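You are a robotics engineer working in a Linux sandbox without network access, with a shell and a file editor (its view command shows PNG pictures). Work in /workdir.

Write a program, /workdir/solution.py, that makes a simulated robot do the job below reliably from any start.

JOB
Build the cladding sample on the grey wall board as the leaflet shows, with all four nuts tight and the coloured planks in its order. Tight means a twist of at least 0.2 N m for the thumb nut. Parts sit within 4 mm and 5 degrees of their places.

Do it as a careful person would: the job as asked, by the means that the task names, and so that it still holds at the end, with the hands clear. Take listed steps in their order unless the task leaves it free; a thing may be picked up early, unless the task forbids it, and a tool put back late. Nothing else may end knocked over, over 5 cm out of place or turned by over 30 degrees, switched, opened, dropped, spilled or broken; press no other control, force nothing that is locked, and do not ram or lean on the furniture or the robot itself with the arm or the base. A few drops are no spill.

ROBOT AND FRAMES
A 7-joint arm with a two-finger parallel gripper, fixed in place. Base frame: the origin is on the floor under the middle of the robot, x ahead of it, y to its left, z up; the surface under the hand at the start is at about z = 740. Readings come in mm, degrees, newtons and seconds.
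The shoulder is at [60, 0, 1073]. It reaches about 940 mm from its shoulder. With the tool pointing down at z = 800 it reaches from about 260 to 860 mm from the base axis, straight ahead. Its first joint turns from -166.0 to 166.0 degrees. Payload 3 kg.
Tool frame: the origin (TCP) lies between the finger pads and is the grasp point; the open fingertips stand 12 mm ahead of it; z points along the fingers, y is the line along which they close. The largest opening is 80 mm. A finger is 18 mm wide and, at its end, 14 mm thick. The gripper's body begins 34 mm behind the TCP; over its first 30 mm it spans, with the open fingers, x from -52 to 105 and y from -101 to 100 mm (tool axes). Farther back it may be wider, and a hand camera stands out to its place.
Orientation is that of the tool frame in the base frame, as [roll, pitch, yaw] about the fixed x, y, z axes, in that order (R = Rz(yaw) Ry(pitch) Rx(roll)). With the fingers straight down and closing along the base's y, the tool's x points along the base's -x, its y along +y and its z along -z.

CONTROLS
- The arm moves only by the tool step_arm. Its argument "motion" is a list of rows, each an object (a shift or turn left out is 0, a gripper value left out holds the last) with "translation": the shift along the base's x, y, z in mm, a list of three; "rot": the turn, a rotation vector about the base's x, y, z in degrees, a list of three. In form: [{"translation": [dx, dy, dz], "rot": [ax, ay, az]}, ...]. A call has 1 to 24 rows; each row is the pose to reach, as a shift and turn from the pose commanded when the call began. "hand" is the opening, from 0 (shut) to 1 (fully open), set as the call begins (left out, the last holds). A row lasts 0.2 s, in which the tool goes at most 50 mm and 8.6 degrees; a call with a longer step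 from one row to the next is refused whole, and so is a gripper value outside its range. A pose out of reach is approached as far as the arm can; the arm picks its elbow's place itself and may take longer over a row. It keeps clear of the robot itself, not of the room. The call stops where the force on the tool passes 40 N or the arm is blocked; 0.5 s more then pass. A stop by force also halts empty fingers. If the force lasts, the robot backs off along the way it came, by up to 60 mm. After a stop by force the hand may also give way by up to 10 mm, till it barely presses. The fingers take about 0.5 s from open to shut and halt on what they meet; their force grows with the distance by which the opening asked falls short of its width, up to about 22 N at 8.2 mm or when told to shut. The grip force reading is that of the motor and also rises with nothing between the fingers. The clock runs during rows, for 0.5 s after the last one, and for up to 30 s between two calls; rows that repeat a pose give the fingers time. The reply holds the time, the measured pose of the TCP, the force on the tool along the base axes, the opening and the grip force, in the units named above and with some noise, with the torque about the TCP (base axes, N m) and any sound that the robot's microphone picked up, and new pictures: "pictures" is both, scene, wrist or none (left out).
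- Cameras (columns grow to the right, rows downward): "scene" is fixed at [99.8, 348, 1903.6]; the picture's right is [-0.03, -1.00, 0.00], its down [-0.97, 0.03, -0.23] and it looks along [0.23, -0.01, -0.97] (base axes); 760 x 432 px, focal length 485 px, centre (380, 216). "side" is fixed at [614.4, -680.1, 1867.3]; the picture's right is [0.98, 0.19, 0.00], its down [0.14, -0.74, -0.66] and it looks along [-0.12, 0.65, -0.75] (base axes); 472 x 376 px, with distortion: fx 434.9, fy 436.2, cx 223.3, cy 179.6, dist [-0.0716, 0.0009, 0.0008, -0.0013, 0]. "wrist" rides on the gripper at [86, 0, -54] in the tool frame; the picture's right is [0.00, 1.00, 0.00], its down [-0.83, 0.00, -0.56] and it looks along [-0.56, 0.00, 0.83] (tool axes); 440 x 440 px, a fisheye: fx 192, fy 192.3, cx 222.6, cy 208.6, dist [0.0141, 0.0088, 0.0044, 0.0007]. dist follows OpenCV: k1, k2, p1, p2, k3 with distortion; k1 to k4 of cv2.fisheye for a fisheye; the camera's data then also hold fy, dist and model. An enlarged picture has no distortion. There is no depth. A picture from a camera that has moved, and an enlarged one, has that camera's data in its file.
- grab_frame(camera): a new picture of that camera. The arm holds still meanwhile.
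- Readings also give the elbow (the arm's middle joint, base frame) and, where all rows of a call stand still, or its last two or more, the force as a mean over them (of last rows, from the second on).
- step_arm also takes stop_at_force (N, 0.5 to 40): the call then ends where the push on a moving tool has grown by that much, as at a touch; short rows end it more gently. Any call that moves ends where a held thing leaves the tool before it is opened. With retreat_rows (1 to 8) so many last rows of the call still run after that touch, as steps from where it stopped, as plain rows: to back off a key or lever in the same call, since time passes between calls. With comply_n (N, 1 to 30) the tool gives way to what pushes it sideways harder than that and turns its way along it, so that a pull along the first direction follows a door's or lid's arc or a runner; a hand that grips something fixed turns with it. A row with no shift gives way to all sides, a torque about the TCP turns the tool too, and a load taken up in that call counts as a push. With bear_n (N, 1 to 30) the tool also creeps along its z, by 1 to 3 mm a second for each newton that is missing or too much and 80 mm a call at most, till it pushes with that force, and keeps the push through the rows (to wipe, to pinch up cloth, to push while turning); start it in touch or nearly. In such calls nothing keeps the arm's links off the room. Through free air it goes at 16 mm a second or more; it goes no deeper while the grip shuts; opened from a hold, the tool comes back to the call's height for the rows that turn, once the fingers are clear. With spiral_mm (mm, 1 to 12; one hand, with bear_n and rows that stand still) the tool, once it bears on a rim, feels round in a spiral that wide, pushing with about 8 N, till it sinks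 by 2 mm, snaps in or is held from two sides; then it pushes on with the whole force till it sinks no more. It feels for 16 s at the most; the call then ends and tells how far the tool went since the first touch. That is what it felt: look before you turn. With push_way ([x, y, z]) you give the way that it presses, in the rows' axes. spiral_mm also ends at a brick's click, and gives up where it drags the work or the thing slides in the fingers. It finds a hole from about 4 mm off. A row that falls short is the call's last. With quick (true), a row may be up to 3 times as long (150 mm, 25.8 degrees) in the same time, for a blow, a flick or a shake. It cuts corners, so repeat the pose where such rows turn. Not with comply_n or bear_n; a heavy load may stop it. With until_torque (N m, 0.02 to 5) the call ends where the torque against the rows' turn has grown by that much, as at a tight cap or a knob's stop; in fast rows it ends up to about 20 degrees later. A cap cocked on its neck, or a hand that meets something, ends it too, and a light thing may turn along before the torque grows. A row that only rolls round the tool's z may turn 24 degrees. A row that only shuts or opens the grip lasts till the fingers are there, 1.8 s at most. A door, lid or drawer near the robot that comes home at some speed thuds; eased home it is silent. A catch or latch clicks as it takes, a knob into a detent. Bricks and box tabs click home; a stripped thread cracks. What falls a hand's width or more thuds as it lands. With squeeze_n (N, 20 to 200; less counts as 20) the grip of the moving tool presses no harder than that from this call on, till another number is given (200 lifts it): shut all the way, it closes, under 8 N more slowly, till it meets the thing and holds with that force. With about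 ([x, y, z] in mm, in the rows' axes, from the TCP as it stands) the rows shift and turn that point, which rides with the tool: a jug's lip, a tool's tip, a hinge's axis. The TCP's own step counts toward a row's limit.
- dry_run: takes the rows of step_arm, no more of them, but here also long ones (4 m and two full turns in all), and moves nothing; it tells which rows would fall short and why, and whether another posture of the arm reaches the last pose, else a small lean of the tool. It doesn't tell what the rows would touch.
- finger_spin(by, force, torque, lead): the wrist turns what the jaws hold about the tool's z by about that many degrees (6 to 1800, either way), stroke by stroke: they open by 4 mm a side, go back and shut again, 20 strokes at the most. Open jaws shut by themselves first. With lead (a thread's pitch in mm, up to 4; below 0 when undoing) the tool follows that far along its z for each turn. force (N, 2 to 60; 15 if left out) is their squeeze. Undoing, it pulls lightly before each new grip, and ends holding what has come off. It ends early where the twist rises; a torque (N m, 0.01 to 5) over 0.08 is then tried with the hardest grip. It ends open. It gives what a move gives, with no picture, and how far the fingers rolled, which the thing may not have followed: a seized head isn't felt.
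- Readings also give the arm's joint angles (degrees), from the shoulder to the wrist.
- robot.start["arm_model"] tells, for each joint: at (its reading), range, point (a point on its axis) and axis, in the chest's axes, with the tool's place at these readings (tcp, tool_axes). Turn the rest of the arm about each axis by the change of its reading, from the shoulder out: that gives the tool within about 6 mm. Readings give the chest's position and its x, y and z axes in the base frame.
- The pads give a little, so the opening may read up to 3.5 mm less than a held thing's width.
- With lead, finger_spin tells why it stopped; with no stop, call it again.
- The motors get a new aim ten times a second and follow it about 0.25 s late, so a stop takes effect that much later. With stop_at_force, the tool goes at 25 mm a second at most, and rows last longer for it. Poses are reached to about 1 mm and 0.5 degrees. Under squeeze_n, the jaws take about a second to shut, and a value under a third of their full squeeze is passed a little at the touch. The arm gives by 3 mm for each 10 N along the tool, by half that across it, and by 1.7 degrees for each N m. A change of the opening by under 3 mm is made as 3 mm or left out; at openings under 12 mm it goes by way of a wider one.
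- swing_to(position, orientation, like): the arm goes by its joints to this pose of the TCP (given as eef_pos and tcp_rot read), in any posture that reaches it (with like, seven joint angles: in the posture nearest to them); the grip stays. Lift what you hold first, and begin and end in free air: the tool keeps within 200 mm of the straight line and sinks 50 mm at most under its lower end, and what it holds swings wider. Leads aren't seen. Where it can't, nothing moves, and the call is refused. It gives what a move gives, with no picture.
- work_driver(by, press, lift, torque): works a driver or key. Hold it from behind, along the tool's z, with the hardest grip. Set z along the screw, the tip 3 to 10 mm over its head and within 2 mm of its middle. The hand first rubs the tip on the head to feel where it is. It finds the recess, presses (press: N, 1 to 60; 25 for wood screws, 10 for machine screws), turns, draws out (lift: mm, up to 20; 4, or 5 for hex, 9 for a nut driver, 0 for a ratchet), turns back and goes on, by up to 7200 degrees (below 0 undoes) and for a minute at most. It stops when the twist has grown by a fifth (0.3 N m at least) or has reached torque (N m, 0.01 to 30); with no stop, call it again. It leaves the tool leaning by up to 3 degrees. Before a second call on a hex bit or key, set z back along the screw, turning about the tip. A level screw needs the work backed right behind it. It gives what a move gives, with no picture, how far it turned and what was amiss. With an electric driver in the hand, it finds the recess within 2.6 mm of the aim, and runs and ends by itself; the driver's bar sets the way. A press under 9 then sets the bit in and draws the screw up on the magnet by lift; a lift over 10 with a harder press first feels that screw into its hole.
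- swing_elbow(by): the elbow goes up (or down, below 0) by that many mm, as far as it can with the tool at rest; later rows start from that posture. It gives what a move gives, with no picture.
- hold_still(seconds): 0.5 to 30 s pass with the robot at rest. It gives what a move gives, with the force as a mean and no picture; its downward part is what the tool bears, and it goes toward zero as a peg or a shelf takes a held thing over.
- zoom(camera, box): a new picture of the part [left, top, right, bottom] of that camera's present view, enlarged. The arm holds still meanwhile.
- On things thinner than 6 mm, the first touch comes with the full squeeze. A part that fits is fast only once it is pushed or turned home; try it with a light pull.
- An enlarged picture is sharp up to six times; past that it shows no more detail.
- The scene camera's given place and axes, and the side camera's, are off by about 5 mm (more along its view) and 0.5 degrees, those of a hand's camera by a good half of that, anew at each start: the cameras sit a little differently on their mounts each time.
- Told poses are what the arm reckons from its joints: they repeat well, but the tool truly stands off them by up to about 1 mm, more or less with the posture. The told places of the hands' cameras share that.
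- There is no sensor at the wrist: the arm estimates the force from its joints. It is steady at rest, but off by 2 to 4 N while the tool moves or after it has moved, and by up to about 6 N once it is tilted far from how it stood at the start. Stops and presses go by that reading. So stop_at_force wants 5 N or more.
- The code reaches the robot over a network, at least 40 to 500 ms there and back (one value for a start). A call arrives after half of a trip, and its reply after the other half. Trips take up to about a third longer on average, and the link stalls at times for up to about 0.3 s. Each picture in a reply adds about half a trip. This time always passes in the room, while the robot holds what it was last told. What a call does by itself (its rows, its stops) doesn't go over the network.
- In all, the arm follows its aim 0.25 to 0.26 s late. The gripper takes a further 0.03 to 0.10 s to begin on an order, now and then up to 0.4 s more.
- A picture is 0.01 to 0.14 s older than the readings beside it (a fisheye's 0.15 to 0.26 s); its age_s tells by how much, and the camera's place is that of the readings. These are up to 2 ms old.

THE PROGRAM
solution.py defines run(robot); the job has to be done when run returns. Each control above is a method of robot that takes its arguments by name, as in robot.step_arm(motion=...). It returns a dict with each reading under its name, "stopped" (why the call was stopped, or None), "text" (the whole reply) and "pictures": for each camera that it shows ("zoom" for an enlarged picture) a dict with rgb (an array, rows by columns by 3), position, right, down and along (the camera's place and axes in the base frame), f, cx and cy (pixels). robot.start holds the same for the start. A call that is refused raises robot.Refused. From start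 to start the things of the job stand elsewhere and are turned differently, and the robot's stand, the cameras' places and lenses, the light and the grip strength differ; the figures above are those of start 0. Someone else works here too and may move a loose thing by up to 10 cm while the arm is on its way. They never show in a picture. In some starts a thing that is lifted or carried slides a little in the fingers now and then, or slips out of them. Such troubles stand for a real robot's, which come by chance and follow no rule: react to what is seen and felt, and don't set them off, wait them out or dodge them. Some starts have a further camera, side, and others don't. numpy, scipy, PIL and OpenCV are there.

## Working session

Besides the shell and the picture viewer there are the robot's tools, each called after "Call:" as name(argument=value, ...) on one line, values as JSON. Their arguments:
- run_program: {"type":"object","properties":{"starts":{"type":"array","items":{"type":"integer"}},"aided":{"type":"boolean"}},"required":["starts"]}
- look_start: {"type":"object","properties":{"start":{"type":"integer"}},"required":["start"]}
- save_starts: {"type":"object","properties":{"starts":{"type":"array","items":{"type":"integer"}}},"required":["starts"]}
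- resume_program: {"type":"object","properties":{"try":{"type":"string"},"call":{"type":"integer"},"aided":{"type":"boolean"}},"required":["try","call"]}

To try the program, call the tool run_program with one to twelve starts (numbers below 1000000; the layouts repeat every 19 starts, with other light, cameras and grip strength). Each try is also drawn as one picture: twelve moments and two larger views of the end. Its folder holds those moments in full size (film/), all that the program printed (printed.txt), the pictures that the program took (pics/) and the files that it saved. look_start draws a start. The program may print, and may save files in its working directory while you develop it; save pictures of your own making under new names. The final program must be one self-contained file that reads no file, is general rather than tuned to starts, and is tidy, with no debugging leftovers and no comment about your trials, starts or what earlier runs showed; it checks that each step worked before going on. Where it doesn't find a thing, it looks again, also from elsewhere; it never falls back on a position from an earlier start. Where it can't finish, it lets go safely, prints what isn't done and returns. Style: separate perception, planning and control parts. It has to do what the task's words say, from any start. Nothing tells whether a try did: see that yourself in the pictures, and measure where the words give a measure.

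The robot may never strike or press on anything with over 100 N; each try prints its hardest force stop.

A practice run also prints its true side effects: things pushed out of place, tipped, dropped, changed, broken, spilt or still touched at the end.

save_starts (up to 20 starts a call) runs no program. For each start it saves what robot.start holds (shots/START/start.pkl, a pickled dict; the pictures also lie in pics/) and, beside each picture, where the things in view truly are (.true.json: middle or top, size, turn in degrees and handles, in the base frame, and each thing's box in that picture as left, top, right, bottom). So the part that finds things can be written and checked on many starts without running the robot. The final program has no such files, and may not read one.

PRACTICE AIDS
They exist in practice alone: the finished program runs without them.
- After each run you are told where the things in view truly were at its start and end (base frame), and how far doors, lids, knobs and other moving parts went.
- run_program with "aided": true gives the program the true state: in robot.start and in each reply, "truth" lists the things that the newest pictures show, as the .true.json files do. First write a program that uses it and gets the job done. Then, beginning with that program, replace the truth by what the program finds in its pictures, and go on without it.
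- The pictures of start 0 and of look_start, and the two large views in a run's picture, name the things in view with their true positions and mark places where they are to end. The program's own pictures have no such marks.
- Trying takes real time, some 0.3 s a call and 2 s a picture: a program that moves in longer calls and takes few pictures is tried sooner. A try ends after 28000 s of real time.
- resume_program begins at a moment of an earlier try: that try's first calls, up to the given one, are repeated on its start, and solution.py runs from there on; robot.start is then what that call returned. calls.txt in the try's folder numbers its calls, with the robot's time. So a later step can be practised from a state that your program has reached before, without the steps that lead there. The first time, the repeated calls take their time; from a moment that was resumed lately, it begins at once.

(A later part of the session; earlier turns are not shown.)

```bash
cd /workdir; cat src/40_arm.py src/50_survey.py
```

```text
# ======================================================================================
# Control: the arm, the gripper and the cameras
# ======================================================================================

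ROWS_PER_CALL = 24


class Setback(Exception):
    """A step went wrong in a way that a fresh look and another try may mend."""


class Arm:
    """Moves the tool, keeps the latest readings, and takes calibrated pictures. Its poses are
    those of the fingers, which stand off the told tool frame by the calibrated offset. The
    part that it holds, if any, is posed in the tool frame."""

    def __init__(self, robot):
        self.robot = robot
        self.offset = np.eye(4)
        self._read(robot.start)
        self.aim = self.pose
        self.held = None
        picture = robot.grab_frame(camera='wrist')['pictures']['wrist']
        self.lens = Lens(picture)
        self.told_mount = inverse(self.pose) @ told_camera(picture)
        self.mount = self.told_mount

    def _read(self, reply):
        self.reply = reply
        told = shift(*reply['eef_pos'])
        told[:3, :3] = Rotation.from_euler('xyz', reply['tcp_rot'], degrees=True).as_matrix()
        self.pose = told @ self.offset
        self.width = reply['gripper_width']
        return reply['stopped']

    def correct_camera(self, correction):
        self.mount = self.mount @ correction

    def correct_fingers(self, offset):
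        self.offset, self.pose, self.aim = (p @ offset for p in (self.offset, self.pose, self.aim))
        self.mount = inverse(offset) @ self.mount

    @property
    def hand(self):
        return Hand(self.width, self.held)

    def follow(self, poses, opening=None, **options):
        """Goes through the poses, one per row. Gives the reason if it was stopped."""
        if opening is not None:
            options['hand'] = float(np.clip(opening / FULL_OPENING, 0.0, 1.0))
        back = inverse(self.offset)
        for first in range(0, len(poses), ROWS_PER_CALL):
            chunk, width = poses[first:first + ROWS_PER_CALL], self.width
            rows = [{'translation': (pose @ back - self.aim @ back)[:3, 3].tolist(),
                     'rot': rotation_between(self.aim, pose).tolist()} for pose in chunk]
            stopped = self._read(self.robot.step_arm(motion=rows, **options))
            if stopped and "row's line" in stopped:
                self.aim = nearest_on_path([self.aim] + chunk, self.pose)
            else:
                self.aim = self.pose if stopped or 'bear_n' in options else chunk[-1]
            if self.held and self.width < 0.4 * width:
                name, self.held = self.held.kind.name, None
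                raise Setback(f'the {name} slipped out of the fingers')
            if stopped:
                return stopped
        return None

    def move(self, target, step=40.0, **options):
        """A straight move, with at most step mm per row."""
        return self.follow(between(self.aim, target, step), **options)

    def travel(self, corners, step=40.0, **options):
        """Goes through free air, pausing at each corner."""
        poses = [pose for start, end in zip([self.aim] + corners, corners)
                 for pose in between(start, end, step) + [end]]
        stopped = self.follow(poses, **options)
        self.trim(1.0 if distance(self.pose, self.aim) + angle_between(self.pose, self.aim) > 3.0 else 0.3)
        return stopped

    def trim(self, part=1.0):
        """Makes later moves allow for this part of what the tool stands off its aim by."""
        error = part * np.r_[(self.pose - self.aim)[:3, 3], rotation_between(self.aim, self.pose)]
        self.aim = moved_to(nudge(error) @ self.aim, self.aim[:3, 3] + error[:3])

    def feel(self, target, force, step=5.0):
        """A slow straight move that ends at a touch. As the force is only estimated, a touch
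        counts when a second push gets no farther. Gives whether there was one."""
        for _ in range(6):
            before = self.pose
            if not self.move(target, step, stop_at_force=force):
                return False
            if distance(before, self.pose) < 1.5:
                break
        return True

    def set_opening(self, opening):
        if opening > 0.0:
            self.held = None
        self.follow([self.aim] * 3, opening)

    def look(self, points=None, border=8.0):
        """A wrist picture: the whole of it, or enlarged so that it just shows the points."""
        if points is None:
            return self.view_of(self.robot.grab_frame(camera='wrist')['pictures']['wrist'])
        pixels = self.lens.pixels(transform(inverse(self.pose @ self.mount), points))
        pixels = np.clip(pixels, 0, self.lens.size)
        low, high = pixels.min(0) - border, pixels.max(0) + border
        size = np.clip((high - low).max(), 100.0, 0.75 * self.lens.size[0])
        corner = np.clip((low + high - size) / 2, 0, self.lens.size - size)
        box = [float(value) for value in np.floor([*corner, *(corner + size)])]
        return self.view_of(self.robot.zoom(camera='wrist', box=box)['pictures']['zoom'])

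    def view_of(self, picture):
        tool = told_camera(picture) @ inverse(self.told_mount) @ self.offset
        hand = np.vstack([PALM, finger_blocks(self.width) + (-1.5, 1.5, -0.5, 0.5, 0, 0.5)])
        return View(picture, tool @ self.mount, [(tool, hand)], tool)


# ======================================================================================
# Control: getting about, and looking the bench over
# ======================================================================================

# Twist of the hand, its height, and how far the camera stands back from the board's middle.
CALIBRATION_STANCES = [(-90, 960, 30), (-45, 900, 60), (0, 980, 60), (0, 880, 90), (45, 900, 60),
                       (90, 960, 30), (160, 950, -60)]
# Spots over the table (see Table.spot), and the hand's turn from looking toward the back.
LOOKOUTS = [(-0.56, -0.25, 0), (0.56, -0.25, 0), (0.0, -0.45, 0), (0.5, 0.2, -45), (-0.5, 0.2, 45),
            (-0.6, -0.6, 60), (0.6, -0.6, -60), (0.0, -0.2, 180)]
LEAST_SUPPORT = 0.42
NEAR_LEVEL = (4.0, 4.0, 0.5, 0.0, 0.0, 1.0)


class Unfinished(Exception):
    """The job cannot go on."""


class Scout:
    """Takes the hand about without touching anything, and keeps the bench's model up to date."""

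    def __init__(self, arm):
        self.arm = arm
        self.bench = None

    def go(self, target, opening=None):
        """Goes round all that is known to be in the way. An empty hand takes the given opening."""
        arm, bench = self.arm, self.bench
        opening = None if arm.held else opening
        hand = Hand(max(arm.width, opening or 0.0), arm.held)
        corners = plan_route(arm.aim, target, hand, bench.obstacles(), bench.hub)
        if corners is None:
            raise Setback('there is no clear way for the hand')
        stopped = arm.travel(corners, 30.0 if arm.held else 42.0, opening=opening)
        if stopped or distance(arm.pose, target) > 6.0 or angle_between(arm.pose, target) > 3.0:
            raise Setback(f'the hand did not get there ({stopped or "out of reach"})')

    def go_near(self, pose, opening=FULL_OPENING):
        hand = Hand(opening, self.arm.held)
        self.go(vantage(pose, hand, self.bench.obstacles(), self.bench.hub), opening)

    def lookout(self, x, y, turned):
        table = self.bench.table
        self.go_near(tool_pose(table.spot(x, y, 300.0), bearing(table.pose[:3, 1]) + turned))
        return self.arm.look()

    def open_up(self):
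        """Finds the table, the board and the leaflet, calibrates the hand's camera, and finds
        the parts. Gives the order of the planks."""
        views = [self._face_table()]
        self._find_board_and_leaflet(views)
        correction = self._calibrate()
        for view in views:
            view.camera = view.camera @ correction
        order = self._read_leaflet()
        self._measure_table(views)
        for view in views:
            self.bench.take_in(view)
        self.search(LOOKOUTS[2:])
        return order

    def search(self, lookouts=LOOKOUTS, kinds=KIT):
        """Looks from one place after another until no part of these kinds is missing."""
        for spot in lookouts:
            if set(kinds) & set(self.bench.missing()):
                self.bench.take_in(self.lookout(*spot))

    def _face_table(self):
        """Brings the hand high over the table's middle, shifting it before turning it, as a
        wall may be near. Gives the picture from there."""
        arm = self.arm
        arm.travel([raised(arm.aim, HIGHEST - arm.aim[2, 3])], opening=FULL_OPENING)
        views = [arm.look()]
        for _ in range(3):
            table = find_table(views)
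            if table is None:
                raise Unfinished('the table is not in view')
            self.bench = Bench(table)
            hub = tool_pose((*self.bench.hub[:2], HIGHEST), bearing(self.bench.hub - SHOULDER))
            if distance(arm.aim, hub) < 60.0 and angle_between(arm.aim, hub) < 10.0:
                break
            arm.travel([moved_to(arm.aim, hub[:3, 3]), hub])
            views.append(arm.look())
        return views[-1]

    def _find_board_and_leaflet(self, views):
        """Looks beyond the table's edges too, as large things may hide where it goes on."""
        bench = self.bench
        for spot in LOOKOUTS[2:] + LOOKOUTS[:2]:
            region = Table(bench.table.pose, bench.table.half + 400.0)
            if bench.board is None:
                boards = find_parts(Overhead(views[-1]), region, [WALL_BOARD])
                bench.board = self._facing_robot(boards[0].pose) if boards else None
            if bench.leaflet is None:
                bench.leaflet = find_leaflet(Overhead(views[-1], bench.screens(), radius=600.0), region)
            if bench.board is not None and bench.leaflet is not None:
                bench.table = find_table(views, bench.footprints())
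                return
            views.append(self.lookout(*spot))
            bench.table = find_table(views) or bench.table
        raise Unfinished('the board or the leaflet was not found')

    def _measure_table(self, views):
        """Looks at both ends of the table, and again farther out if it proves longer."""
        bench = self.bench
        for _ in range(3):
            views += [self.lookout(*spot) for spot in LOOKOUTS[:2]]
            before, bench.table = bench.table, find_table(views, bench.footprints())
            if bench.table.half[0] < before.half[0] + 80.0:
                break
        bench.table.walls = [(0, 1)] + [(side, 0) for side in (-1, 1)
                                        if not is_open_side(views, bench.table, side)]

    def _facing_robot(self, board):
        """The board is the same either way round; its x is taken to run to the robot's right."""
        rightward = board[:3, 0] @ self.bench.table.pose[:3, 0] > 0
        return board if rightward else board @ turn('z', 180.0)

    def _calibrate(self):
        arm, bench = self.arm, self.bench
        for _ in range(3):
            middle = bench.board[:3, 3]
            away, views = bearing(middle - SHOULDER), []
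            for twist, height, back in CALIBRATION_STANCES:
                spot = middle + (86.0 - back) * direction(away + twist) - 30.0 * direction(away)
                self.go_near(tool_pose((*spot[:2], height), away + twist))
                views.append(arm.look(transform(bench.board, BOARD.corners)))
            correction, board = calibrate_camera(views, bench.board)
            if min(fit_pose([view], BOARD, board, (0, 0, 0, 0, 0, 0.01)).support for view in views) > 0.55:
                break
            self.relocate_board()
        else:
            raise Unfinished("the hand's camera could not be calibrated")
        bench.board = board
        arm.correct_camera(correction)
        for back in (130.0, 80.0, 180.0):
            spot = middle - back * direction(away)
            self.go_near(tool_pose((*spot[:2], TABLE_Z + 110.0), away), 40.0)
            fit = locate_fingers(arm.look(transform(arm.pose, FingerMarks(arm.width).points)), arm.width)
            if fit.support > 0.75:
                arm.correct_fingers(fit.pose)
                break
        return correction

    def _read_leaflet(self):
        bench = self.bench
        for back, aside in ((230.0, 0.0), (190.0, 100.0), (260.0, -60.0)):
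            foot = bench.leaflet @ inverse(LEAFLET_LEAN)
            self.go_near(foot @ tool_pose((aside, -back + 70.0, 230.0), 90.0, -12.0))
            sheet = block_corners((-230, 230, -10, 200, 0, 0))
            view = self.arm.look(transform(bench.leaflet, sheet))
            aligned = align_leaflet(view, bench.leaflet)
            slip = (inverse(bench.leaflet) @ aligned)[0, 3]
            fit = fit_pose([view], LEAFLET, bench.leaflet @ shift(x=slip), slack=3.0)
            order = read_order(view, align_leaflet(view, fit.pose))
            if order:
                bench.leaflet = fit.pose
                return order
        raise Unfinished('the order of the planks could not be read from the leaflet')

    def relocate_board(self):
        """Finds the board again, with all that is on it, after it has been moved."""
        bench, assembly = self.bench, self.bench.assembly()
        for spot in LOOKOUTS[2:]:
            view = self.lookout(*spot)
            guess = locate_near(view, assembly, bench.board, 120.0, 30.0)
            fit = fit_pose([view], assembly, locate_near(view, assembly, guess, 20.0, 6.0), slack=3.0)
            if fit.support > 0.6:
                bench.board = fit.pose
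                return
        raise Unfinished('the board was lost from view')

    def inspect(self, part):
        """Looks closely at a loose part under the hand, and at its neighbours. Gives the part
        as it now lies, or None if it is not there."""
        arm, bench = self.arm, self.bench
        bench.take_in(arm.look())
        near = [other for other in bench.of_kind(part.kind) if np.linalg.norm(other.middle - part.middle) < 25.0]
        if not near:
            return None
        part = near[0]
        view = arm.look(transform(part.pose, part.kind.shape.corners), border=14.0)
        screens = bench.screens() + [other.solid for other in bench.loose if other is not part]
        fit = refine(view, part.kind, part.pose, 6.0, screens)
        if fit.support < LEAST_SUPPORT:
            bench.loose.remove(part)
            return None
        part.pose, part.detail = fit.pose, view.scale(part.middle)
        return part

    def sight_board(self, view, screens):
        """The board's pose as this view shows it, with the error that the arm has here; or None."""
        bench, assembly = self.bench, self.bench.assembly()
        fit = fit_pose([view], assembly, bench.board, NEAR_LEVEL, screens=screens)
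        if fit.support < 0.6:
            guess = locate_near(view, assembly, bench.board, 16.0, 5.0, screens)
            other = fit_pose([view], assembly, guess, NEAR_LEVEL, screens=screens, slack=2.5)
            fit = other if other.support > fit.support + 0.05 else fit
        if fit.support < LEAST_SUPPORT:
            return None
        bench.board = raised(fit.pose, TABLE_Z + BOARD_THICKNESS - fit.pose[2, 3])
        return fit.pose

    def look_at_seat(self, kind, seat):
        """A close view of a seat on the board, and of the part in the hand."""
        arm = self.arm
        corners = kind.shape.corners
        around = transform(self.bench.board @ seat, np.vstack([corners, grid(45.0, 45.0)]))
        held = transform(arm.pose @ arm.held.pose, corners) if arm.held else around
        return arm.look(np.vstack([around, held]))

    def measure_on_board(self, parts, freedom):
        """Fits of the parts (posed in the board's frame, the first one under the hand) to a close
        view, given in the board's frame."""
        bench = self.bench
        view = self.look_at_seat(parts[0].kind, parts[0].pose)
        solids = {part: (bench.board @ part.pose, part.kind.shape.hull) for part in parts + bench.fitted}
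        board = self.sight_board(view, [solids[part] for part in parts if part not in bench.fitted])
        if board is None:
            raise Setback('the board is not where it was')
        fits = [fit_pose([view], part.kind.shape, board @ part.pose, freedom, slack=2.5,
                         screens=[solid for other, solid in solids.items() if other is not part])
                for part in parts]
        return [fit._replace(pose=inverse(board) @ fit.pose) for fit in fits]
```

```bash
cd /workdir; cat src/60_handling.py src/70_job.py dev/spy.py dev/lib.py
```

```text
# ======================================================================================
# Control: taking parts, seating them, and screwing nuts down
# ======================================================================================

HOVER = 70.0
TOUCH, GENTLE_TOUCH = 10.0, 7.0
# Offsets along the board's x and y for one try after another at a part's pins or notches.
SEATING_TRIES = [(0, 0), (0, 0), (1, 0), (-1, 0), (0, 1), (0, -1)]


class Handler:
    """Carries out planned moves, checking each stage of them."""

    def __init__(self, scout):
        self.scout, self.arm, self.bench = scout, scout.arm, scout.bench

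    def hover_over(self, grip):
        hand = Hand(grip.width + 2 * grip.play)
        self.scout.go(clear_above(grip.tool, hand, self.bench.obstacles(), HOVER), hand.opening)

    def rise(self, least=HOVER):
        """Goes straight up until there is room all round."""
        arm = self.arm
        least = min(least, HIGHEST - arm.aim[2, 3])
        target = clear_above(arm.aim, arm.hand, self.bench.obstacles(), least)
        if arm.feel(raised(arm.aim, min(least, 12.0)), 2 * TOUCH) or arm.travel([target], 20.0):
            raise Setback('the hand is caught')

    def take(self, move):
        arm, grip, part = self.arm, move.grip, move.part
        self._come_down(grip.tool, 25.0)
        if arm.feel(grip.tool, TOUCH) and distance(arm.pose, grip.tool) > 2.5:
            raise Setback(f'the fingers struck something on their way to the {part.kind.name}')
        arm.set_opening(0.0)
        if not -4.5 < arm.width - grip.width < 3.0:
            arm.set_opening(grip.width + 2 * grip.play)
            raise Setback(f'the fingers did not close on the {part.kind.name}')
        self.bench.loose.remove(part)
        arm.held = Part(part.kind, inverse(grip.tool) @ part.pose)
        self.rise(25.0)

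    def drag(self, drag):
        arm, tool = self.arm, drag.grip.tool
        self._come_down(tool, 15.0)
        if not arm.feel(raised(tool, -8.0), GENTLE_TOUCH, 2.0) or distance(arm.pose, tool) > 5.0:
            raise Setback(f'the fingers did not find the top of the {drag.part.kind.name}')
        start = arm.pose
        arm.follow([arm.aim] * 4 + between(arm.aim, shift(*drag.slide) @ arm.aim, 8.0),
                   bear_n=9.0, push_way=[0.0, 0.0, -1.0])
        drag.part.pose = shift(*(arm.pose - start)[:2, 3]) @ drag.part.pose
        self.rise()
        self.scout.inspect(drag.part)

    def set_down(self, target):
        """Puts the held part on the table."""
        arm, kind = self.arm, self.arm.held.kind
        self._carry_over(target, 25.0)
        fit = locate_in_hand(arm.look(transform(arm.pose @ arm.held.pose, kind.shape.corners)), arm.held)
        if fit.support > LEAST_SUPPORT:
            arm.held.pose = fit.pose
        upright = target @ inverse(arm.held.pose)
        if strain([upright])[0] < 1.0 and arm.hand.gap([upright], self.bench.obstacles()) > 1.0:
            arm.travel([raised(upright, 20.0)], 10.0)
        lowest = transform(arm.aim @ arm.held.pose, kind.shape.corners)[:, 2].min()
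        arm.feel(raised(arm.aim, TABLE_Z - lowest - 2.0), GENTLE_TOUCH, 3.0)
        part = Part(kind, target)
        self.let_go()
        self.bench.loose.append(part)
        self.rise()
        self.scout.inspect(part)

    def let_go(self):
        arm = self.arm
        play = room_for(arm.pose, arm.width + 1.0, self.bench.obstacles(), 4.5)[0]
        arm.set_opening(arm.width + 1.0 + 2 * play)

    def seat(self, seat):
        """Lowers the held part onto its seat, which is given in the board's frame."""
        arm, kind = self.arm, self.arm.held.kind
        for offset in SEATING_TRIES:
            self._carry_over(self.bench.board @ seat, kind.entry + 20.0)
            goal = self._sight(shift(*offset) @ seat)
            self._come_down(goal, kind.entry + 4.0)
            arm.feel(raised(goal, -2.0), GENTLE_TOUCH, 2.0)
            if arm.pose[2, 3] < goal[2, 3] + 2.5:
                return
            arm.travel([raised(goal, kind.entry + 8.0)], 8.0)
        raise Setback(f'the {kind.name} does not go onto its seat')

    def leave_seated(self, seat):
        """Lets go of the part on its seat, and checks from above that it lies there."""
        part = Part(self.arm.held.kind, seat)
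        self.let_go()
        self.bench.fitted.append(part)
        self.rise()
        fit, = self.scout.measure_on_board([part], (3.0, 3.0, 1.0, 1.0, 1.0, 3.0))
        if fit.support > LEAST_SUPPORT and distance(fit.pose, seat) < 3.0 and angle_between(fit.pose, seat) < 3.5:
            part.pose = flat(*fit.pose[:2, 3], seat[2, 3], bearing(fit.pose[:3, 0]))
            return
        self.bench.fitted.remove(part)
        raise Setback(f'the {part.kind.name} does not lie on its seat')

    def _carry_over(self, target, height):
        arm = self.arm
        tool = target @ inverse(arm.held.pose)
        self.scout.go(clear_above(tool, arm.hand, self.bench.obstacles(), height))

    def _sight(self, seat):
        """The tool's pose that puts the held part on the seat, from one view of them both."""
        arm, held = self.arm, self.arm.held
        view = self.scout.look_at_seat(held.kind, seat)
        fit = locate_in_hand(view, held)
        if fit.support < LEAST_SUPPORT:
            raise Setback(f'the {held.kind.name} cannot be made out between the fingers')
        held.pose = fit.pose
        board = self.scout.sight_board(view, [(view.tool @ held.pose, held.kind.shape.hull)])
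        if board is None:
            raise Setback('the board is not where it was')
        goal = board @ seat @ inverse(held.pose)
        if strain([goal])[0] > 1.0 or Hand(arm.width).gap(way_down(goal), self.bench.obstacles()) < 0.0:
            raise Setback(f'the {held.kind.name} has slid too far between the fingers')
        return goal

    def _come_down(self, tool, height):
        """Comes to so high over the tool pose from straight above, and trims the aim there."""
        arm = self.arm
        above = raised(tool, arm.aim[2, 3] - tool[2, 3])
        poses = between(arm.aim, above, 5.0) + between(above, raised(tool, height), 5.0)
        if arm.follow(poses, stop_at_force=TOUCH) and arm.feel(poses[-1], TOUCH):
            raise Setback('the hand struck something on its way down')
        arm.trim()


class NutDriver:
    """Screws a nut down its stud with the fingers, stroke by stroke."""

    GRIP_HEIGHT = 22.0
    TIGHT = 0.26

    def __init__(self, scout, stud):
        self.scout, self.arm, self.bench = scout, scout.arm, scout.bench
        self.nut = Part(NUTS, stud.copy())
        self.axis = (self.bench.board @ stud)[:3, 3]
        lowest = transform(self.bench.board, (*stud[:2, 3], NUT_SEAT_Z + self.GRIP_HEIGHT))
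        yaws = plan_strokes(lowest, self.bench.obstacles())
        if yaws is None or yaws[0] - yaws[1] < 40.0:
            raise Setback('there is no room to turn the nut')
        self.first, self.last = yaws

    def starting_seat(self):
        """The nut's pose on top of the stud with the hand at the start of a stroke."""
        held = tool_pose(self.axis, self.first) @ self.arm.held.pose
        return inverse(self.bench.board) @ flat(*self.axis, bearing(held[:3, 0]))

    def start(self):
        """Turns the held nut onto the thread while bearing on it."""
        arm = self.arm
        before, middle = arm.pose, (arm.aim @ arm.held.pose)[:3, 3]
        turns = np.linspace(0.0, self.last - self.first, int((self.first - self.last) / TURN_PER_ROW) + 2)
        arm.follow([flat(*middle, angle) @ shift(*-middle) @ arm.aim for angle in turns], bear_n=6.0)
        self.axis = (arm.pose @ arm.held.pose)[:3, 3]
        arm.set_opening(NUT_OPENING)

    def run_down(self):
        """Spins the nut until it is nearly on the bracket."""
        per_stroke = STUD_PITCH * (self.first - self.last) / 360.0
        stalls = 0
        while stalls < 3:
            before = self.nut.pose[2, 3]
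            left = self._measure() - NUT_SEAT_Z
            if left < 0.6 + per_stroke:
                return
            stalls += self.nut.pose[2, 3] > before - 0.3
            for _ in range(min(6, int((left - 0.6) / per_stroke))):
                self._swing(self.first, NUT_OPENING)
                self.axis[2] -= per_stroke
                self._swing(self.last, 0.0)
            self.arm.set_opening(NUT_OPENING)
        raise Setback('the nut does not run down its stud')

    def tighten(self):
        """Turns slowly until the nut has twice stood firm against a twist beyond the one asked."""
        arm, firm = self.arm, 0
        for _ in range(int(1500.0 / (self.first - self.last)) + 4):
            self._swing(self.first, NUT_OPENING)
            arm.set_opening(0.0)
            stopped = arm.move(tool_pose(self._grip_point(), self.last), until_torque=self.TIGHT + 0.06 * firm)
            arm.set_opening(NUT_OPENING)
            firm += bool(stopped)
            if firm == 2:
                return
        if not firm:
            raise Setback('the nut does not get tight')

    def _grip_point(self):
        return self.axis + self.GRIP_HEIGHT * UP

    def _swing(self, yaw, opening):
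        """Gives the fingers time to open or shut, then turns the hand quickly to the yaw."""
        arm = self.arm
        now = wrap(tool_yaw(arm.aim), (self.first + self.last) / 2)
        yaws = np.linspace(now, yaw, int(abs(yaw - now) / 20.0) + 2)[1:]
        poses = [arm.aim] * 2 + [tool_pose(self._grip_point(), angle) for angle in yaws]
        if arm.follow(poses + poses[-1:], opening, quick=True):
            raise Setback('the hand was stopped while turning the nut')

    def _measure(self):
        """The nut's height over the board."""
        fit, = self.scout.measure_on_board([self.nut], (0.3, 0.3, 4.0, 0.0, 0.0, 0.0))
        if fit.support < LEAST_SUPPORT:
            raise Setback('the nut is not on its stud')
        self.nut.pose[2, 3] = fit.pose[2, 3]
        self.axis[2] = (self.bench.board @ self.nut.pose)[2, 3]
        return fit.pose[2, 3]


# ======================================================================================
# The job
# ======================================================================================

TRIES_PER_PART = 14


class Job:
    """Takes the leaflet's steps in their order."""

    def __init__(self, robot):
        self.arm = Arm(robot)
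        self.scout = Scout(self.arm)
        self.order = self.handler = self.bench = None

    def do(self):
        self.order = self.scout.open_up()
        self.bench, self.handler = self.scout.bench, Handler(self.scout)
        self.build()

    def build(self):
        for kind in [PADS, BRACKETS, NUTS, SLABS, RAILS, *self.order]:
            while self.bench.unfitted(kind):
                self._fit_one(kind)
        self.scout.go_near(tool_pose((*self.bench.hub[:2], 1030.0), bearing(self.bench.hub - SHOULDER)))

    def _fit_one(self, kind):
        wanted = self.bench.unfitted(kind)
        for _ in range(TRIES_PER_PART):
            try:
                self._advance(kind)
            except Setback as setback:
                self._recover(setback)
            if self.bench.unfitted(kind) < wanted:
                return
        raise Unfinished(f'a {kind.name} could not be fitted')

    def _plan(self, kind):
        if not self.bench.of_kind(kind):
            self.scout.search(kinds=[kind])
        if not self.bench.of_kind(kind):
            raise Unfinished(f'a {kind.name} cannot be found')
        move = plan_move(self.bench, kind, open_seats(self.bench, kind, self.order), self.arm.aim)
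        if move is None:
            raise Unfinished(f'a {kind.name} lies where the hand cannot get at it')
        return move

    def _approach(self, kind):
        """The next move, planned from a close look at its part, with the hand over that part."""
        move, seen = self._plan(kind), []
        for _ in range(6):
            self.handler.hover_over(move.grip)
            part = self.scout.inspect(move.part)
            former, move = move, self._plan(kind)
            if move.part is part:
                if distance(move.grip.tool, former.grip.tool) < 20.0 and angle_between(move.grip.tool, former.grip.tool) < 10.0 or part.kind in seen:
                    self.handler.hover_over(move.grip)
                    return move
                seen.append(part.kind)
        raise Setback(f'no {kind.name} was found where it was expected')

    def _advance(self, kind):
        handler, move = self.handler, self._approach(kind)
        if isinstance(move, Drag):
            handler.drag(move)
            return
        handler.take(move)
        if move.seat is None:
            handler.set_down(move.target)
        elif kind is NUTS:
            self._screw_on(move.seat)
        else:
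            seat = inverse(self.bench.board) @ move.target
            handler.seat(seat)
            handler.leave_seated(seat)

    def _screw_on(self, stud):
        driver = NutDriver(self.scout, stud)
        self.handler.seat(driver.starting_seat())
        driver.start()
        driver.run_down()
        driver.tighten()
        nut = Part(NUTS, moved_to(stud, (*stud[:2, 3], NUT_SEAT_Z)))
        self.bench.fitted.append(nut)
        self.handler.rise()
        bracket = min((part for part in self.bench.fitted if part.kind is BRACKETS),
                      key=lambda part: distance(part.pose, stud))
        fit, _ = self.scout.measure_on_board([bracket, nut], (1.0, 1.0, 0.5, 0.0, 0.0, 2.0))
        if fit.support > LEAST_SUPPORT:
            bracket.pose = flat(*fit.pose[:2, 3], bracket.pose[2, 3], bearing(fit.pose[:3, 0]))

    def _recover(self, setback):
        raise Unfinished(str(setback))


def run(robot):
    Job(robot).do()
"""dev wrapper: logs calls, fits and states"""
import lib, traceback
from lib import *
class Rob:
    def __init__(s,r,n=0): s.r=r; s.n=n; s.start=r.start; s.Refused=r.Refused; s.t=r.start['time']
    def __getattr__(s,name):
        f=getattr(s.r,name)
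        def g(**k):
            s.n+=1; rep=f(**k); s.t=rep.get('time',s.t)
            if name not in('zoom','grab_frame'):
                o={a:(round(b,2) if isinstance(b,float) else b) for a,b in k.items() if a!='motion'}
                log(' .%d %s %d %s p%s w%.1f F%s T%.2f %s %s'%(s.n,'' if name=='step_arm' else name,len(k.get('motion',[])),o or '',rep['eef_pos'],rep['gripper_width'],rep['contact_force'],rep['torque'][2],rep['stopped'] and rep['stopped'][:110] or '',rep.get('sound') or ''),f='calls.log')
            return rep
        return g
R=[None]
def log(m,f=None):
    for n in (['calls.log'] if f else ['calls.log','events.log']): open(n,'a').write(('' if f else '[%d %.0fs] '%(R[0].n,R[0].t))+m+'\n')
def f2(v): return ' '.join('%.1f'%x for x in v)
def wrapf(obj,name,after):
    old=getattr(obj,name)
    def new(*a,**k):
        t0=time.process_time(); r=old(*a,**k); after(r,time.process_time()-t0,*a,**k); return r
    setattr(obj,name,new)
def tilt(t): return np.degrees(np.arccos(-t[2,2]))*np.sign(t[2,0])
last={}
def keep(tag,view,items):
    import copy
    n='v%04d_%s'%(R[0].n,tag); cv2.imwrite(n+'.jpg',overlay(view,items,sc=1,text=n)[:,:,::-1],[1,92])
    v=copy.copy(view); v._responses={}; v.__dict__.pop('levels',None); pickle.dump((v,[(getattr(i[0],'members',None) and 'G' or [k.name for k in KIT+[WALL_BOARD] if k.shape is i[0]][0],i[1]) for i in items]),open(n+'.pkl','wb'))
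def state(job):
    b=job.scout.bench; a=job.arm; P=lambda p:p and (p.kind.name,p.pose,p.match,p.detail)
    return dict(table=(b.table.pose,b.table.half,b.table.walls),board=b.board,leaflet=b.leaflet,loose=[P(p) for p in b.loose],fitted=[P(p) for p in b.fitted],order=[k.name for k in job.order],arm=(a.told_mount,a.mount,a.offset,a.aim,P(a.held)))
NAMES={k.name:k for k in KIT}
def bench_of(D):
    P=lambda t:Part(NAMES[t[0]],*t[1:])
    return Bench(Table(*D['table']),D['board'],D['leaflet'],[P(t) for t in D['loose']],[P(t) for t in D['fitted']])
def restore(job,D):
    a=job.arm; a.told_mount,a.mount,a.offset,a.aim,h=D['arm']; a.pose=a.pose@a.offset; a.held=h and Part(NAMES[h[0]],*h[1:])
    job.bench=job.scout.bench=bench_of(D); job.order=[NAMES[n] for n in D['order']]; job.handler=Handler(job.scout)
def install():
    def m(r,dt,b,kind,*a):
        if r is None: log('plan none'); return
        log('plan %s %s c%.1f tilt%.0f tw%.0f s%.2f w%.0f p%.1f at %s %s cpu%.1f'%(r.part.kind.name,'DRAG' if isinstance(r,Drag) else 'table' if r.seat is None else 'seat',r.cost,tilt(r.grip.tool),twist_of(r.grip.tool),strain([r.grip.tool])[0],r.grip.width,r.grip.play,f2(xyzw(r.part.pose)),f2(r.slide) if isinstance(r,Drag) else f2(xyzw(r.target)),dt))
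    wrapf(lib,'plan_move',m)
    def h(r,dt,view,held):
        log('inhand %s d[%s] sup%.2f n%d cpu%.1f'%(held.kind.name,f2(six(shift(*-held.middle)@r.pose@inverse(held.pose)@shift(*held.middle))),r.support,r.count,dt)); keep('hand',view,[(held.kind.shape,view.tool@r.pose)])
    wrapf(lib,'locate_in_hand',h)
    def fp(r,dt,views,shape,pose,*a,**k): last['fit']=r; last['pose']=pose; last['view']=views[0]; last['shape']=shape
    wrapf(lib,'fit_pose',fp)
    def rf(r,dt,view,kind,pose,*a):
        if not view.lens.fisheye: log('close %s d[%s] sup%.2f n%d'%(kind.name,f2(xyzw(inverse(pose)@r.pose)),r.support,r.count)); keep('close',view,[(kind.shape,r.pose)])
    wrapf(lib,'refine',rf)
    def sb(r,dt,s,view,screens):
        f=last['fit']; log('board d[%s] sup%.2f n%d cpu%.1f'%(f2(xyzw(inverse(last['pose'])@f.pose)),f.support,f.count,dt))
        if f.support<.55: keep('board',view,[(last['shape'],f.pose)])
    wrapf(Scout,'sight_board',sb)
    def mb(r,dt,s,parts,*a):
        log('onboard '+'; '.join('%s d[%s] z%.1f sup%.2f n%d'%(p.kind.name,f2(six(inverse(p.pose)@f.pose)),f.pose[2,3],f.support,f.count) for p,f in zip(parts,r))); keep('on',last['view'],[(last['shape'],last['fit'].pose)])
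    wrapf(Scout,'measure_on_board',mb)
    def ti(r,dt,b,view): log('take_in cpu%.1f missing %s'%(dt,[k.name for k in b.missing()])); keep('all',view,[(p.kind.shape,p.pose) for p in b.loose])
    wrapf(Bench,'take_in',ti)
    def fe(r,dt,a,target,*_): log('feel %s off[%s] w%.1f'%(r,f2((a.pose-target)[:3,3]),a.width))
    wrapf(Arm,'feel',fe)
    old=Job._advance
    def adv(job,kind):
        pickle.dump(state(job),open('s%04d.pkl'%R[0].n,'wb')); log('ADVANCE '+kind.name); return old(job,kind)
    Job._advance=adv
    old2=Job._recover
    def rec(job,s):
        pickle.dump(state(job),open('s%04d.pkl'%R[0].n,'wb')); log('SETBACK '+str(s)); print('[%d]'%R[0].n,str(s)[:90]); return old2(job,s)
    Job._recover=rec
def main(robot,resume=None):
    install(); n=0
    if resume and robot.start['time']>1: n=int(resume[-8:-4])
    r=R[0]=Rob(robot,n); t0=time.time()
    try:
        if n: job=Job(r); restore(job,pickle.load(open(resume,'rb'))); job.build()
        else: lib.run(r)
    except Exception as e:
        log(traceback.format_exc()); print('EXC',repr(e)[:200])
    print('calls',r.n,'real %.0f cpu %.0f'%(time.time()-t0,time.process_time()))
"""dev: loads src/*.py into this namespace"""
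import glob as _g, pickle, sys, os, time
for _f in sorted(_g.glob('/workdir/src/*.py')):
    exec(compile(open(_f).read(), _f, 'exec'))
np.set_printoptions(precision=2, suppress=True, linewidth=200)
def overlay(view, items, sc=2, text=None):
    im = cv2.resize(view.rgb, None, fx=sc, fy=sc, interpolation=cv2.INTER_CUBIC)
    for it in items:
        shape, pose = it[:2]; col = it[2] if len(it) > 2 else (255, 0, 0)
        pts, _ = visible_edges(view, shape, pose)
        for q in view.project(transform(pose, pts)):
            cv2.circle(im, tuple(np.round(((q + .5) * sc - .5) * 16).astype(int).tolist()), 10, col, -1, cv2.LINE_AA, 4)
    if text: cv2.putText(im, text, (4, 14), 0, .5, (255, 255, 0), 1)
    return im
def save(name, im): cv2.imwrite(name, im[:, :, ::-1])
def sheet(name, ims, cols):
    h = max(i.shape[0] for i in ims); w = max(i.shape[1] for i in ims); rows = -(-len(ims) // cols)
    M = np.zeros((rows * h, cols * w, 3), np.uint8)
    for k, i in enumerate(ims): M[k // cols * h:k // cols * h + i.shape[0], k % cols * w:k % cols * w + i.shape[1]] = i
    save(name, M)
def xyzw(p): return np.r_[p[:3, 3], bearing(p[:3, 0])]
def six(p): return np.r_[p[:3, 3], Rotation.from_matrix(p[:3, :3]).as_rotvec(degrees=True)]
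COL={'grey':(150,150,150),'blue':(60,90,220),'brass':(220,170,40),'yellow':(230,220,80),'white':(255,255,255),'green':(40,170,80),'red':(220,50,50),'black':(30,30,30)}
def plan_picture(b,extra=(),sc=.5,text=''):
    F=b.table.pose; im=np.full((int(800*sc),int(1250*sc),3),60,np.uint8)
    def px(p): q=transform(inverse(F),p); return np.round(np.c_[625+q[...,0],400-q[...,1]]*sc).astype(np.int32)
    def poly(pose,blocks,col,fill=True):
        for k in blocks:
            h=cv2.convexHull(px(transform(pose,block_corners(k))))
            cv2.fillPoly(im,[h],col) if fill else cv2.polylines(im,[h],True,col,1)
    poly(F,[(-b.table.half[0],b.table.half[0],-b.table.half[1],b.table.half[1],0,0)],(120,80,60))
    poly(b.board,BOARD.hull,(110,110,110)); poly(b.leaflet,LEAFLET.blocks,(200,200,180))
    for r in (790,870): cv2.circle(im,tuple(px(SHOULDER[None])[0].tolist()),int(r*sc),(0,255,255),1)
    for p in b.fitted: poly(b.board@p.pose,p.kind.shape.hull,COL[p.kind.paint]); poly(b.board@p.pose,p.kind.shape.hull,(0,0,0),False)
    for p in b.loose: poly(p.pose,p.kind.shape.hull,COL[p.kind.paint]); poly(p.pose,p.kind.shape.hull,(0,0,0),False)
    for pose,blocks,col in extra: poly(pose,blocks,col,False)
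    cv2.putText(im,text,(4,16),0,.6,(255,255,0),1)
    return im
```

```bash
cd /workdir; ls runs/019_start20 | grep -v '^v0' | tr '\n' ' '; echo; tail -20 runs/019_start20/events.log; tail -12 runs/019_start20/calls.log; ls start0/pics
```

```text
calls.log calls.txt events.log film film.png pics printed.txt s0027.pkl s0044.pkl s0062.pkl s0098.pkl s0115.pkl s0133.pkl s0151.pkl s0168.pkl s0186.pkl s0205.pkl s0222.pkl s0303.pkl s0385.pkl s0469.pkl s0546.pkl s0554.pkl solution.py 
          ~~~~~~~^^^
  File "/workdir/src/70_job.py", line 99, in run
    Job(robot).do()
    ~~~~~~~~~~~~~^^
  File "/workdir/src/70_job.py", line 21, in do
    self.build()
    ~~~~~~~~~~^^
  File "/workdir/src/70_job.py", line 26, in build
    self._fit_one(kind)
    ~~~~~~~~~~~~~^^^^^^
  File "/workdir/src/70_job.py", line 35, in _fit_one
    self._recover(setback)
    ~~~~~~~~~~~~~^^^^^^^^^
  File "/workdir/dev/spy.py", line 70, in rec
    pickle.dump(state(job),open('s%04d.pkl'%R[0].n,'wb')); log('SETBACK '+str(s)); print('[%d]'%R[0].n,str(s)[:90]); return old2(job,s)
                                                                                                                            ~~~~^^^^^^^
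  File "/workdir/src/70_job.py", line 95, in _recover
    raise Unfinished(str(setback))
lib.Unfinished: the fingers did not close on the slab

    self._fit_one(kind)
    ~~~~~~~~~~~~~^^^^^^
  File "/workdir/src/70_job.py", line 35, in _fit_one
    self._recover(setback)
    ~~~~~~~~~~~~~^^^^^^^^^
  File "/workdir/dev/spy.py", line 70, in rec
    pickle.dump(state(job),open('s%04d.pkl'%R[0].n,'wb')); log('SETBACK '+str(s)); print('[%d]'%R[0].n,str(s)[:90]); return old2(job,s)
                                                                                                                            ~~~~^^^^^^^
  File "/workdir/src/70_job.py", line 95, in _recover
    raise Unfinished(str(setback))
lib.Unfinished: the fingers did not close on the slab

000_scene.json
000_scene.png
000_side.json
000_side.png
000_wrist.json
000_wrist.png
```

View /workdir/start0/pics/000_side.png

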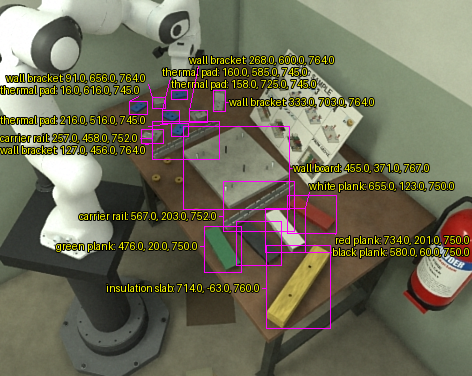

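```bash
cd /workdir; grep -n -A22 'ADVANCE slab' runs/019_start20/calls.log | cut -c1-260; sed -n '549,556p' runs/019_start20/calls.txt | cut -c1-200; cat runs/019_start20/printed.txt | head
```

```text
680:[546 1016s] ADVANCE slab
681-[546 1016s] plan slab seat c1.2 tilt-0 tw30 s0.00 w52 p6.0 at 753.6 64.4 740.0 35.1 464.8 441.6 760.0 127.3 cpu0.0
682- .547  15 {'hand': 0.8} p[752.6, 63.8, 843.5] w64.0 F[-2.2, -0.4, 0.9] T0.11  
683-[548 1020s] take_in cpu0.5 missing []
684-[549 1020s] close slab d[-0.1 -0.1 0.0 0.0] sup1.00 n362
685-[549 1020s] plan slab seat c0.3 tilt-0 tw30 s0.00 w52 p6.0 at 754.6 65.2 740.0 35.2 464.8 441.6 760.0 127.3 cpu0.0
686- .550  2 {'hand': 0.8} p[753.0, 65.3, 843.3] w64.0 F[-2.9, -0.6, 1.1] T0.10  
687- .551  10 {'stop_at_force': 10.0} p[753.4, 64.9, 798.6] w64.0 F[-1.2, -0.7, 2.3] T0.11  
688- .552  6 {'stop_at_force': 10.0} p[753.5, 64.6, 773.4] w64.0 F[-0.2, -0.5, 2.7] T0.22  
689-[552 1026s] feel False off[0.1 -0.1 -0.1] w64.0
690- .553  3 {'hand': 0.0} p[753.9, 64.5, 775.3] w35.0 F[-1.4, -0.1, 4.6] T0.02 stopped in row 1: the force on the tool passed its limit at 40 N (the readings are from after the stop); the c 
691- .554  3 {'hand': 0.8} p[753.8, 64.6, 775.3] w64.0 F[-1.7, -0.3, 0.8] T0.09  
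692-[554 1029s] SETBACK the fingers did not close on the slab
693-[554 1029s] Traceback (most recent call last):
694-  File "/workdir/src/70_job.py", line 33, in _fit_one
695-    self._advance(kind)
696-    ~~~~~~~~~~~~~^^^^^^
697-  File "/workdir/dev/spy.py", line 66, in adv
698-    pickle.dump(state(job),open('s%04d.pkl'%R[0].n,'wb')); log('ADVANCE '+kind.name); return old(job,kind)
699-                                                                                             ~~~^^^^^^^^^^
700-  File "/workdir/src/70_job.py", line 69, in _advance
701-    handler.take(move)
702-    ~~~~~~~~~~~~^^^^^^
549 1020.5 s zoom
550 1021.6 s step_arm
551 1024.2 s step_arm
552 1026.0 s step_arm
553 1027.0 s step_arm
554 1028.8 s step_arm
[554] the fingers did not close on the slab
EXC Unfinished('the fingers did not close on the slab')
calls 554 real 2006 cpu 44
```

```bash
cd /workdir; awk '/ADVANCE thumb/{c++} c==2' runs/019_start20/calls.log | cut -c1-210 | awk 'NR<=32 || NR>=70' | head -75
```

```text
[303 523s] ADVANCE thumb nut
[303 523s] plan thumb nut seat c0.6 tilt-0 tw55 s0.00 w27 p6.0 at 379.3 247.0 740.0 2.5 440.2 311.0 784.0 -52.4 cpu0.2
 .304  8 {'hand': 0.49} p[378.7, 245.6, 830.8] w38.8 F[-1.2, -0.9, 2.6] T0.11  
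[305 525s] take_in cpu0.6 missing []
[306 525s] close thumb nut d[-0.3 -0.1 0.0 -0.3] sup0.90 n172
[306 525s] plan thumb nut seat c0.1 tilt-0 tw52 s0.00 w27 p6.0 at 380.1 246.0 740.0 -0.2 440.2 311.0 784.0 -52.4 cpu0.2
 .307  2 {'hand': 0.49} p[380.0, 245.4, 830.5] w38.8 F[-1.2, -0.6, 1.5] T0.05  
 .308  10 {'stop_at_force': 10.0} p[379.7, 244.5, 785.8] w38.8 F[-0.9, -0.9, 2.4] T0.03  
 .309  6 {'stop_at_force': 10.0} p[380.6, 244.6, 759.9] w38.8 F[-1.3, -0.9, 0.6] T0.06  
[309 532s] feel False off[0.8 -0.1 -0.6] w38.8
 .310  3 {'hand': 0.0} p[380.4, 244.5, 759.8] w26.6 F[-1.4, -1.0, 0.6] T0.08  
 .311  3 {'stop_at_force': 20.0} p[380.2, 244.1, 772.2] w26.6 F[-0.7, -1.1, 0.5] T-0.03  
[311 535s] feel False off[0.4 -0.6 -0.3] w26.6
 .312  2  p[379.9, 244.4, 784.7] w26.6 F[-1.7, 0.3, 0.0] T0.08  
 .313  5  p[439.7, 310.3, 824.8] w26.6 F[-1.3, -1.3, 0.2] T-0.04  
[314 537s] inhand thumb nut d[-3.2 -0.1 0.4 2.5 0.3 0.0] sup0.91 n138 cpu0.1
[314 537s] board d[0.1 0.8 -0.9 -0.2] sup0.86 n728 cpu0.1
 .315  5 {'stop_at_force': 10.0} p[441.2, 306.6, 807.2] w26.6 F[-0.1, -0.3, 1.2] T0.05  
 .316  3 {'stop_at_force': 7.0} p[440.1, 307.4, 802.8] w26.6 F[-1.1, 0.4, 1.5] T-0.03 stopped in row 3: the force on the tool changed by as much as was asked; the commanded pose now lies on the ro 
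 .317  1 {'stop_at_force': 7.0} p[440.1, 307.4, 802.8] w26.6 F[-1.1, 0.6, 1.5] T-0.01  
[317 541s] feel False off[-0.5 0.4 0.8] w26.6
 .318  14 {'bear_n': 6.0} p[435.7, 311.7, 800.5] w26.2 F[-0.8, -3.2, 4.0] T0.01  
 .319  3 {'hand': 0.4} p[435.7, 311.7, 800.5] w32.2 F[-1.0, -0.8, 0.6] T-0.01  
[320 547s] board d[0.4 0.1 -1.8 -0.0] sup0.77 n486 cpu0.1
[320 547s] onboard thumb nut d[0.1 -0.0 -2.4 0.0 0.0 0.0] z21.6 sup0.97 n187
 .321  9 {'quick': True, 'hand': 0.4} p[439.7, 310.1, 802.8] w32.2 F[-1.9, -1.4, 1.2] T0.03  
 .322  9 {'quick': True, 'hand': 0.0} p[437.3, 311.8, 802.2] w26.9 F[-6.9, -4.3, 2.3] T0.01  
 .323  9 {'quick': True, 'hand': 0.4} p[439.9, 310.3, 801.8] w31.8 F[-1.4, -0.5, 1.6] T0.08  
 .324  9 {'quick': True, 'hand': 0.0} p[438.4, 311.7, 801.7] w26.6 F[-3.9, -2.1, 0.8] T0.02  
 .325  9 {'quick': True, 'hand': 0.4} p[440.0, 310.6, 802.2] w32.5 F[-0.7, -1.5, 1.8] T-0.03  
 .326  9 {'quick': True, 'hand': 0.0} p[438.5, 311.5, 801.8] w26.2 F[-4.3, -1.8, 0.3] T-0.10  
 .327  9 {'quick': True, 'hand': 0.4} p[439.9, 310.6, 801.5] w32.2 F[-0.7, -0.3, 2.6] T0.09  
[362 646s] onboard thumb nut d[0.2 0.2 -2.0 0.0 0.0 0.0] z14.9 sup0.89 n172
 .363  9 {'quick': True, 'hand': 0.4} p[439.9, 310.8, 796.9] w31.5 F[-1.0, 0.7, 2.0] T0.05  
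 .364  3 {'hand': 0.0} p[439.3, 311.1, 796.6] w26.6 F[-3.5, 1.1, 1.8] T0.12  
 .365  13 {'until_torque': 0.26} p[438.8, 311.6, 796.4] w26.6 F[-3.7, -3.1, 0.3] T0.04  
 .366  3 {'hand': 0.4} p[439.2, 312.3, 796.7] w31.8 F[-1.1, -1.1, 0.6] T0.01  
 .367  9 {'quick': True, 'hand': 0.4} p[440.0, 310.8, 796.9] w31.8 F[-0.5, 0.0, 2.2] T0.09  
 .368  3 {'hand': 0.0} p[439.5, 310.8, 796.9] w26.2 F[-2.6, 0.0, 1.6] T0.11  
 .369  13 {'until_torque': 0.26} p[438.9, 311.6, 796.4] w26.2 F[0.1, -4.2, 0.9] T0.04  
 .370  3 {'hand': 0.4} p[438.9, 312.3, 796.8] w32.2 F[-0.5, -0.2, 1.0] T0.03  
 .371  9 {'quick': True, 'hand': 0.4} p[440.1, 310.6, 796.8] w32.2 F[-1.6, -0.4, 2.2] T0.05  
 .372  3 {'hand': 0.0} p[439.1, 310.4, 797.2] w26.2 F[-3.9, -0.4, 2.6] T0.05  
 .373  13 {'until_torque': 0.26} p[438.2, 311.6, 797.0] w26.2 F[-3.4, -2.5, 1.1] T0.19  
 .374  3 {'hand': 0.4} p[439.0, 312.3, 796.7] w32.2 F[-0.7, -1.1, 1.2] T0.14  
 .375  9 {'quick': True, 'hand': 0.4} p[439.7, 310.7, 796.7] w32.2 F[-2.5, -0.4, 0.8] T0.10  
 .376  3 {'hand': 0.0} p[438.6, 310.7, 796.7] w26.6 F[-4.1, -0.3, 1.9] T0.11  
 .377  13 {'until_torque': 0.26} p[438.5, 311.1, 797.0] w25.9 F[-1.5, 0.1, 0.7] T-0.10 stopped in row 6: the torque grew by the amount asked; the commanded pose is now the measured one 
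 .378  3 {'hand': 0.4} p[438.5, 311.1, 797.0] w31.8 F[-0.9, -0.2, 1.1] T0.16  
 .379  5 {'quick': True, 'hand': 0.4} p[440.0, 309.6, 797.6] w31.8 F[-1.0, -0.5, 2.0] T0.03  
 .380  3 {'hand': 0.0} p[439.1, 309.8, 797.3] w26.2 F[-6.1, -0.4, 3.0] T0.01  
 .381  13 {'until_torque': 0.32} p[438.9, 309.6, 797.2] w25.9 F[-0.4, 0.9, 0.2] T-0.07 stopped in row 3: the torque grew by the amount asked; the commanded pose is now the measured one 
 .382  3 {'hand': 0.4} p[438.9, 309.6, 797.2] w31.8 F[-1.2, -0.6, 0.1] T0.07  
 .383  3 {'stop_at_force': 20.0} p[438.7, 309.6, 808.8] w31.8 F[-0.8, -0.9, 1.0] T0.04  
[383 686s] feel False off[-0.2 0.0 -0.4] w31.8
 .384  4  p[438.8, 309.1, 867.0] w31.8 F[-1.5, 0.0, 1.4] T-0.01  
[385 687s] board d[0.3 0.5 -1.1 -0.6] sup0.75 n813 cpu0.1
[385 687s] onboard bracket d[-0.1 -0.1 -0.0 0.0 0.0 0.2] z10.0 sup0.68 n234; thumb nut d[-0.5 0.3 -0.7 0.0 0.0 0.0] z13.3 sup0.94 n172
```

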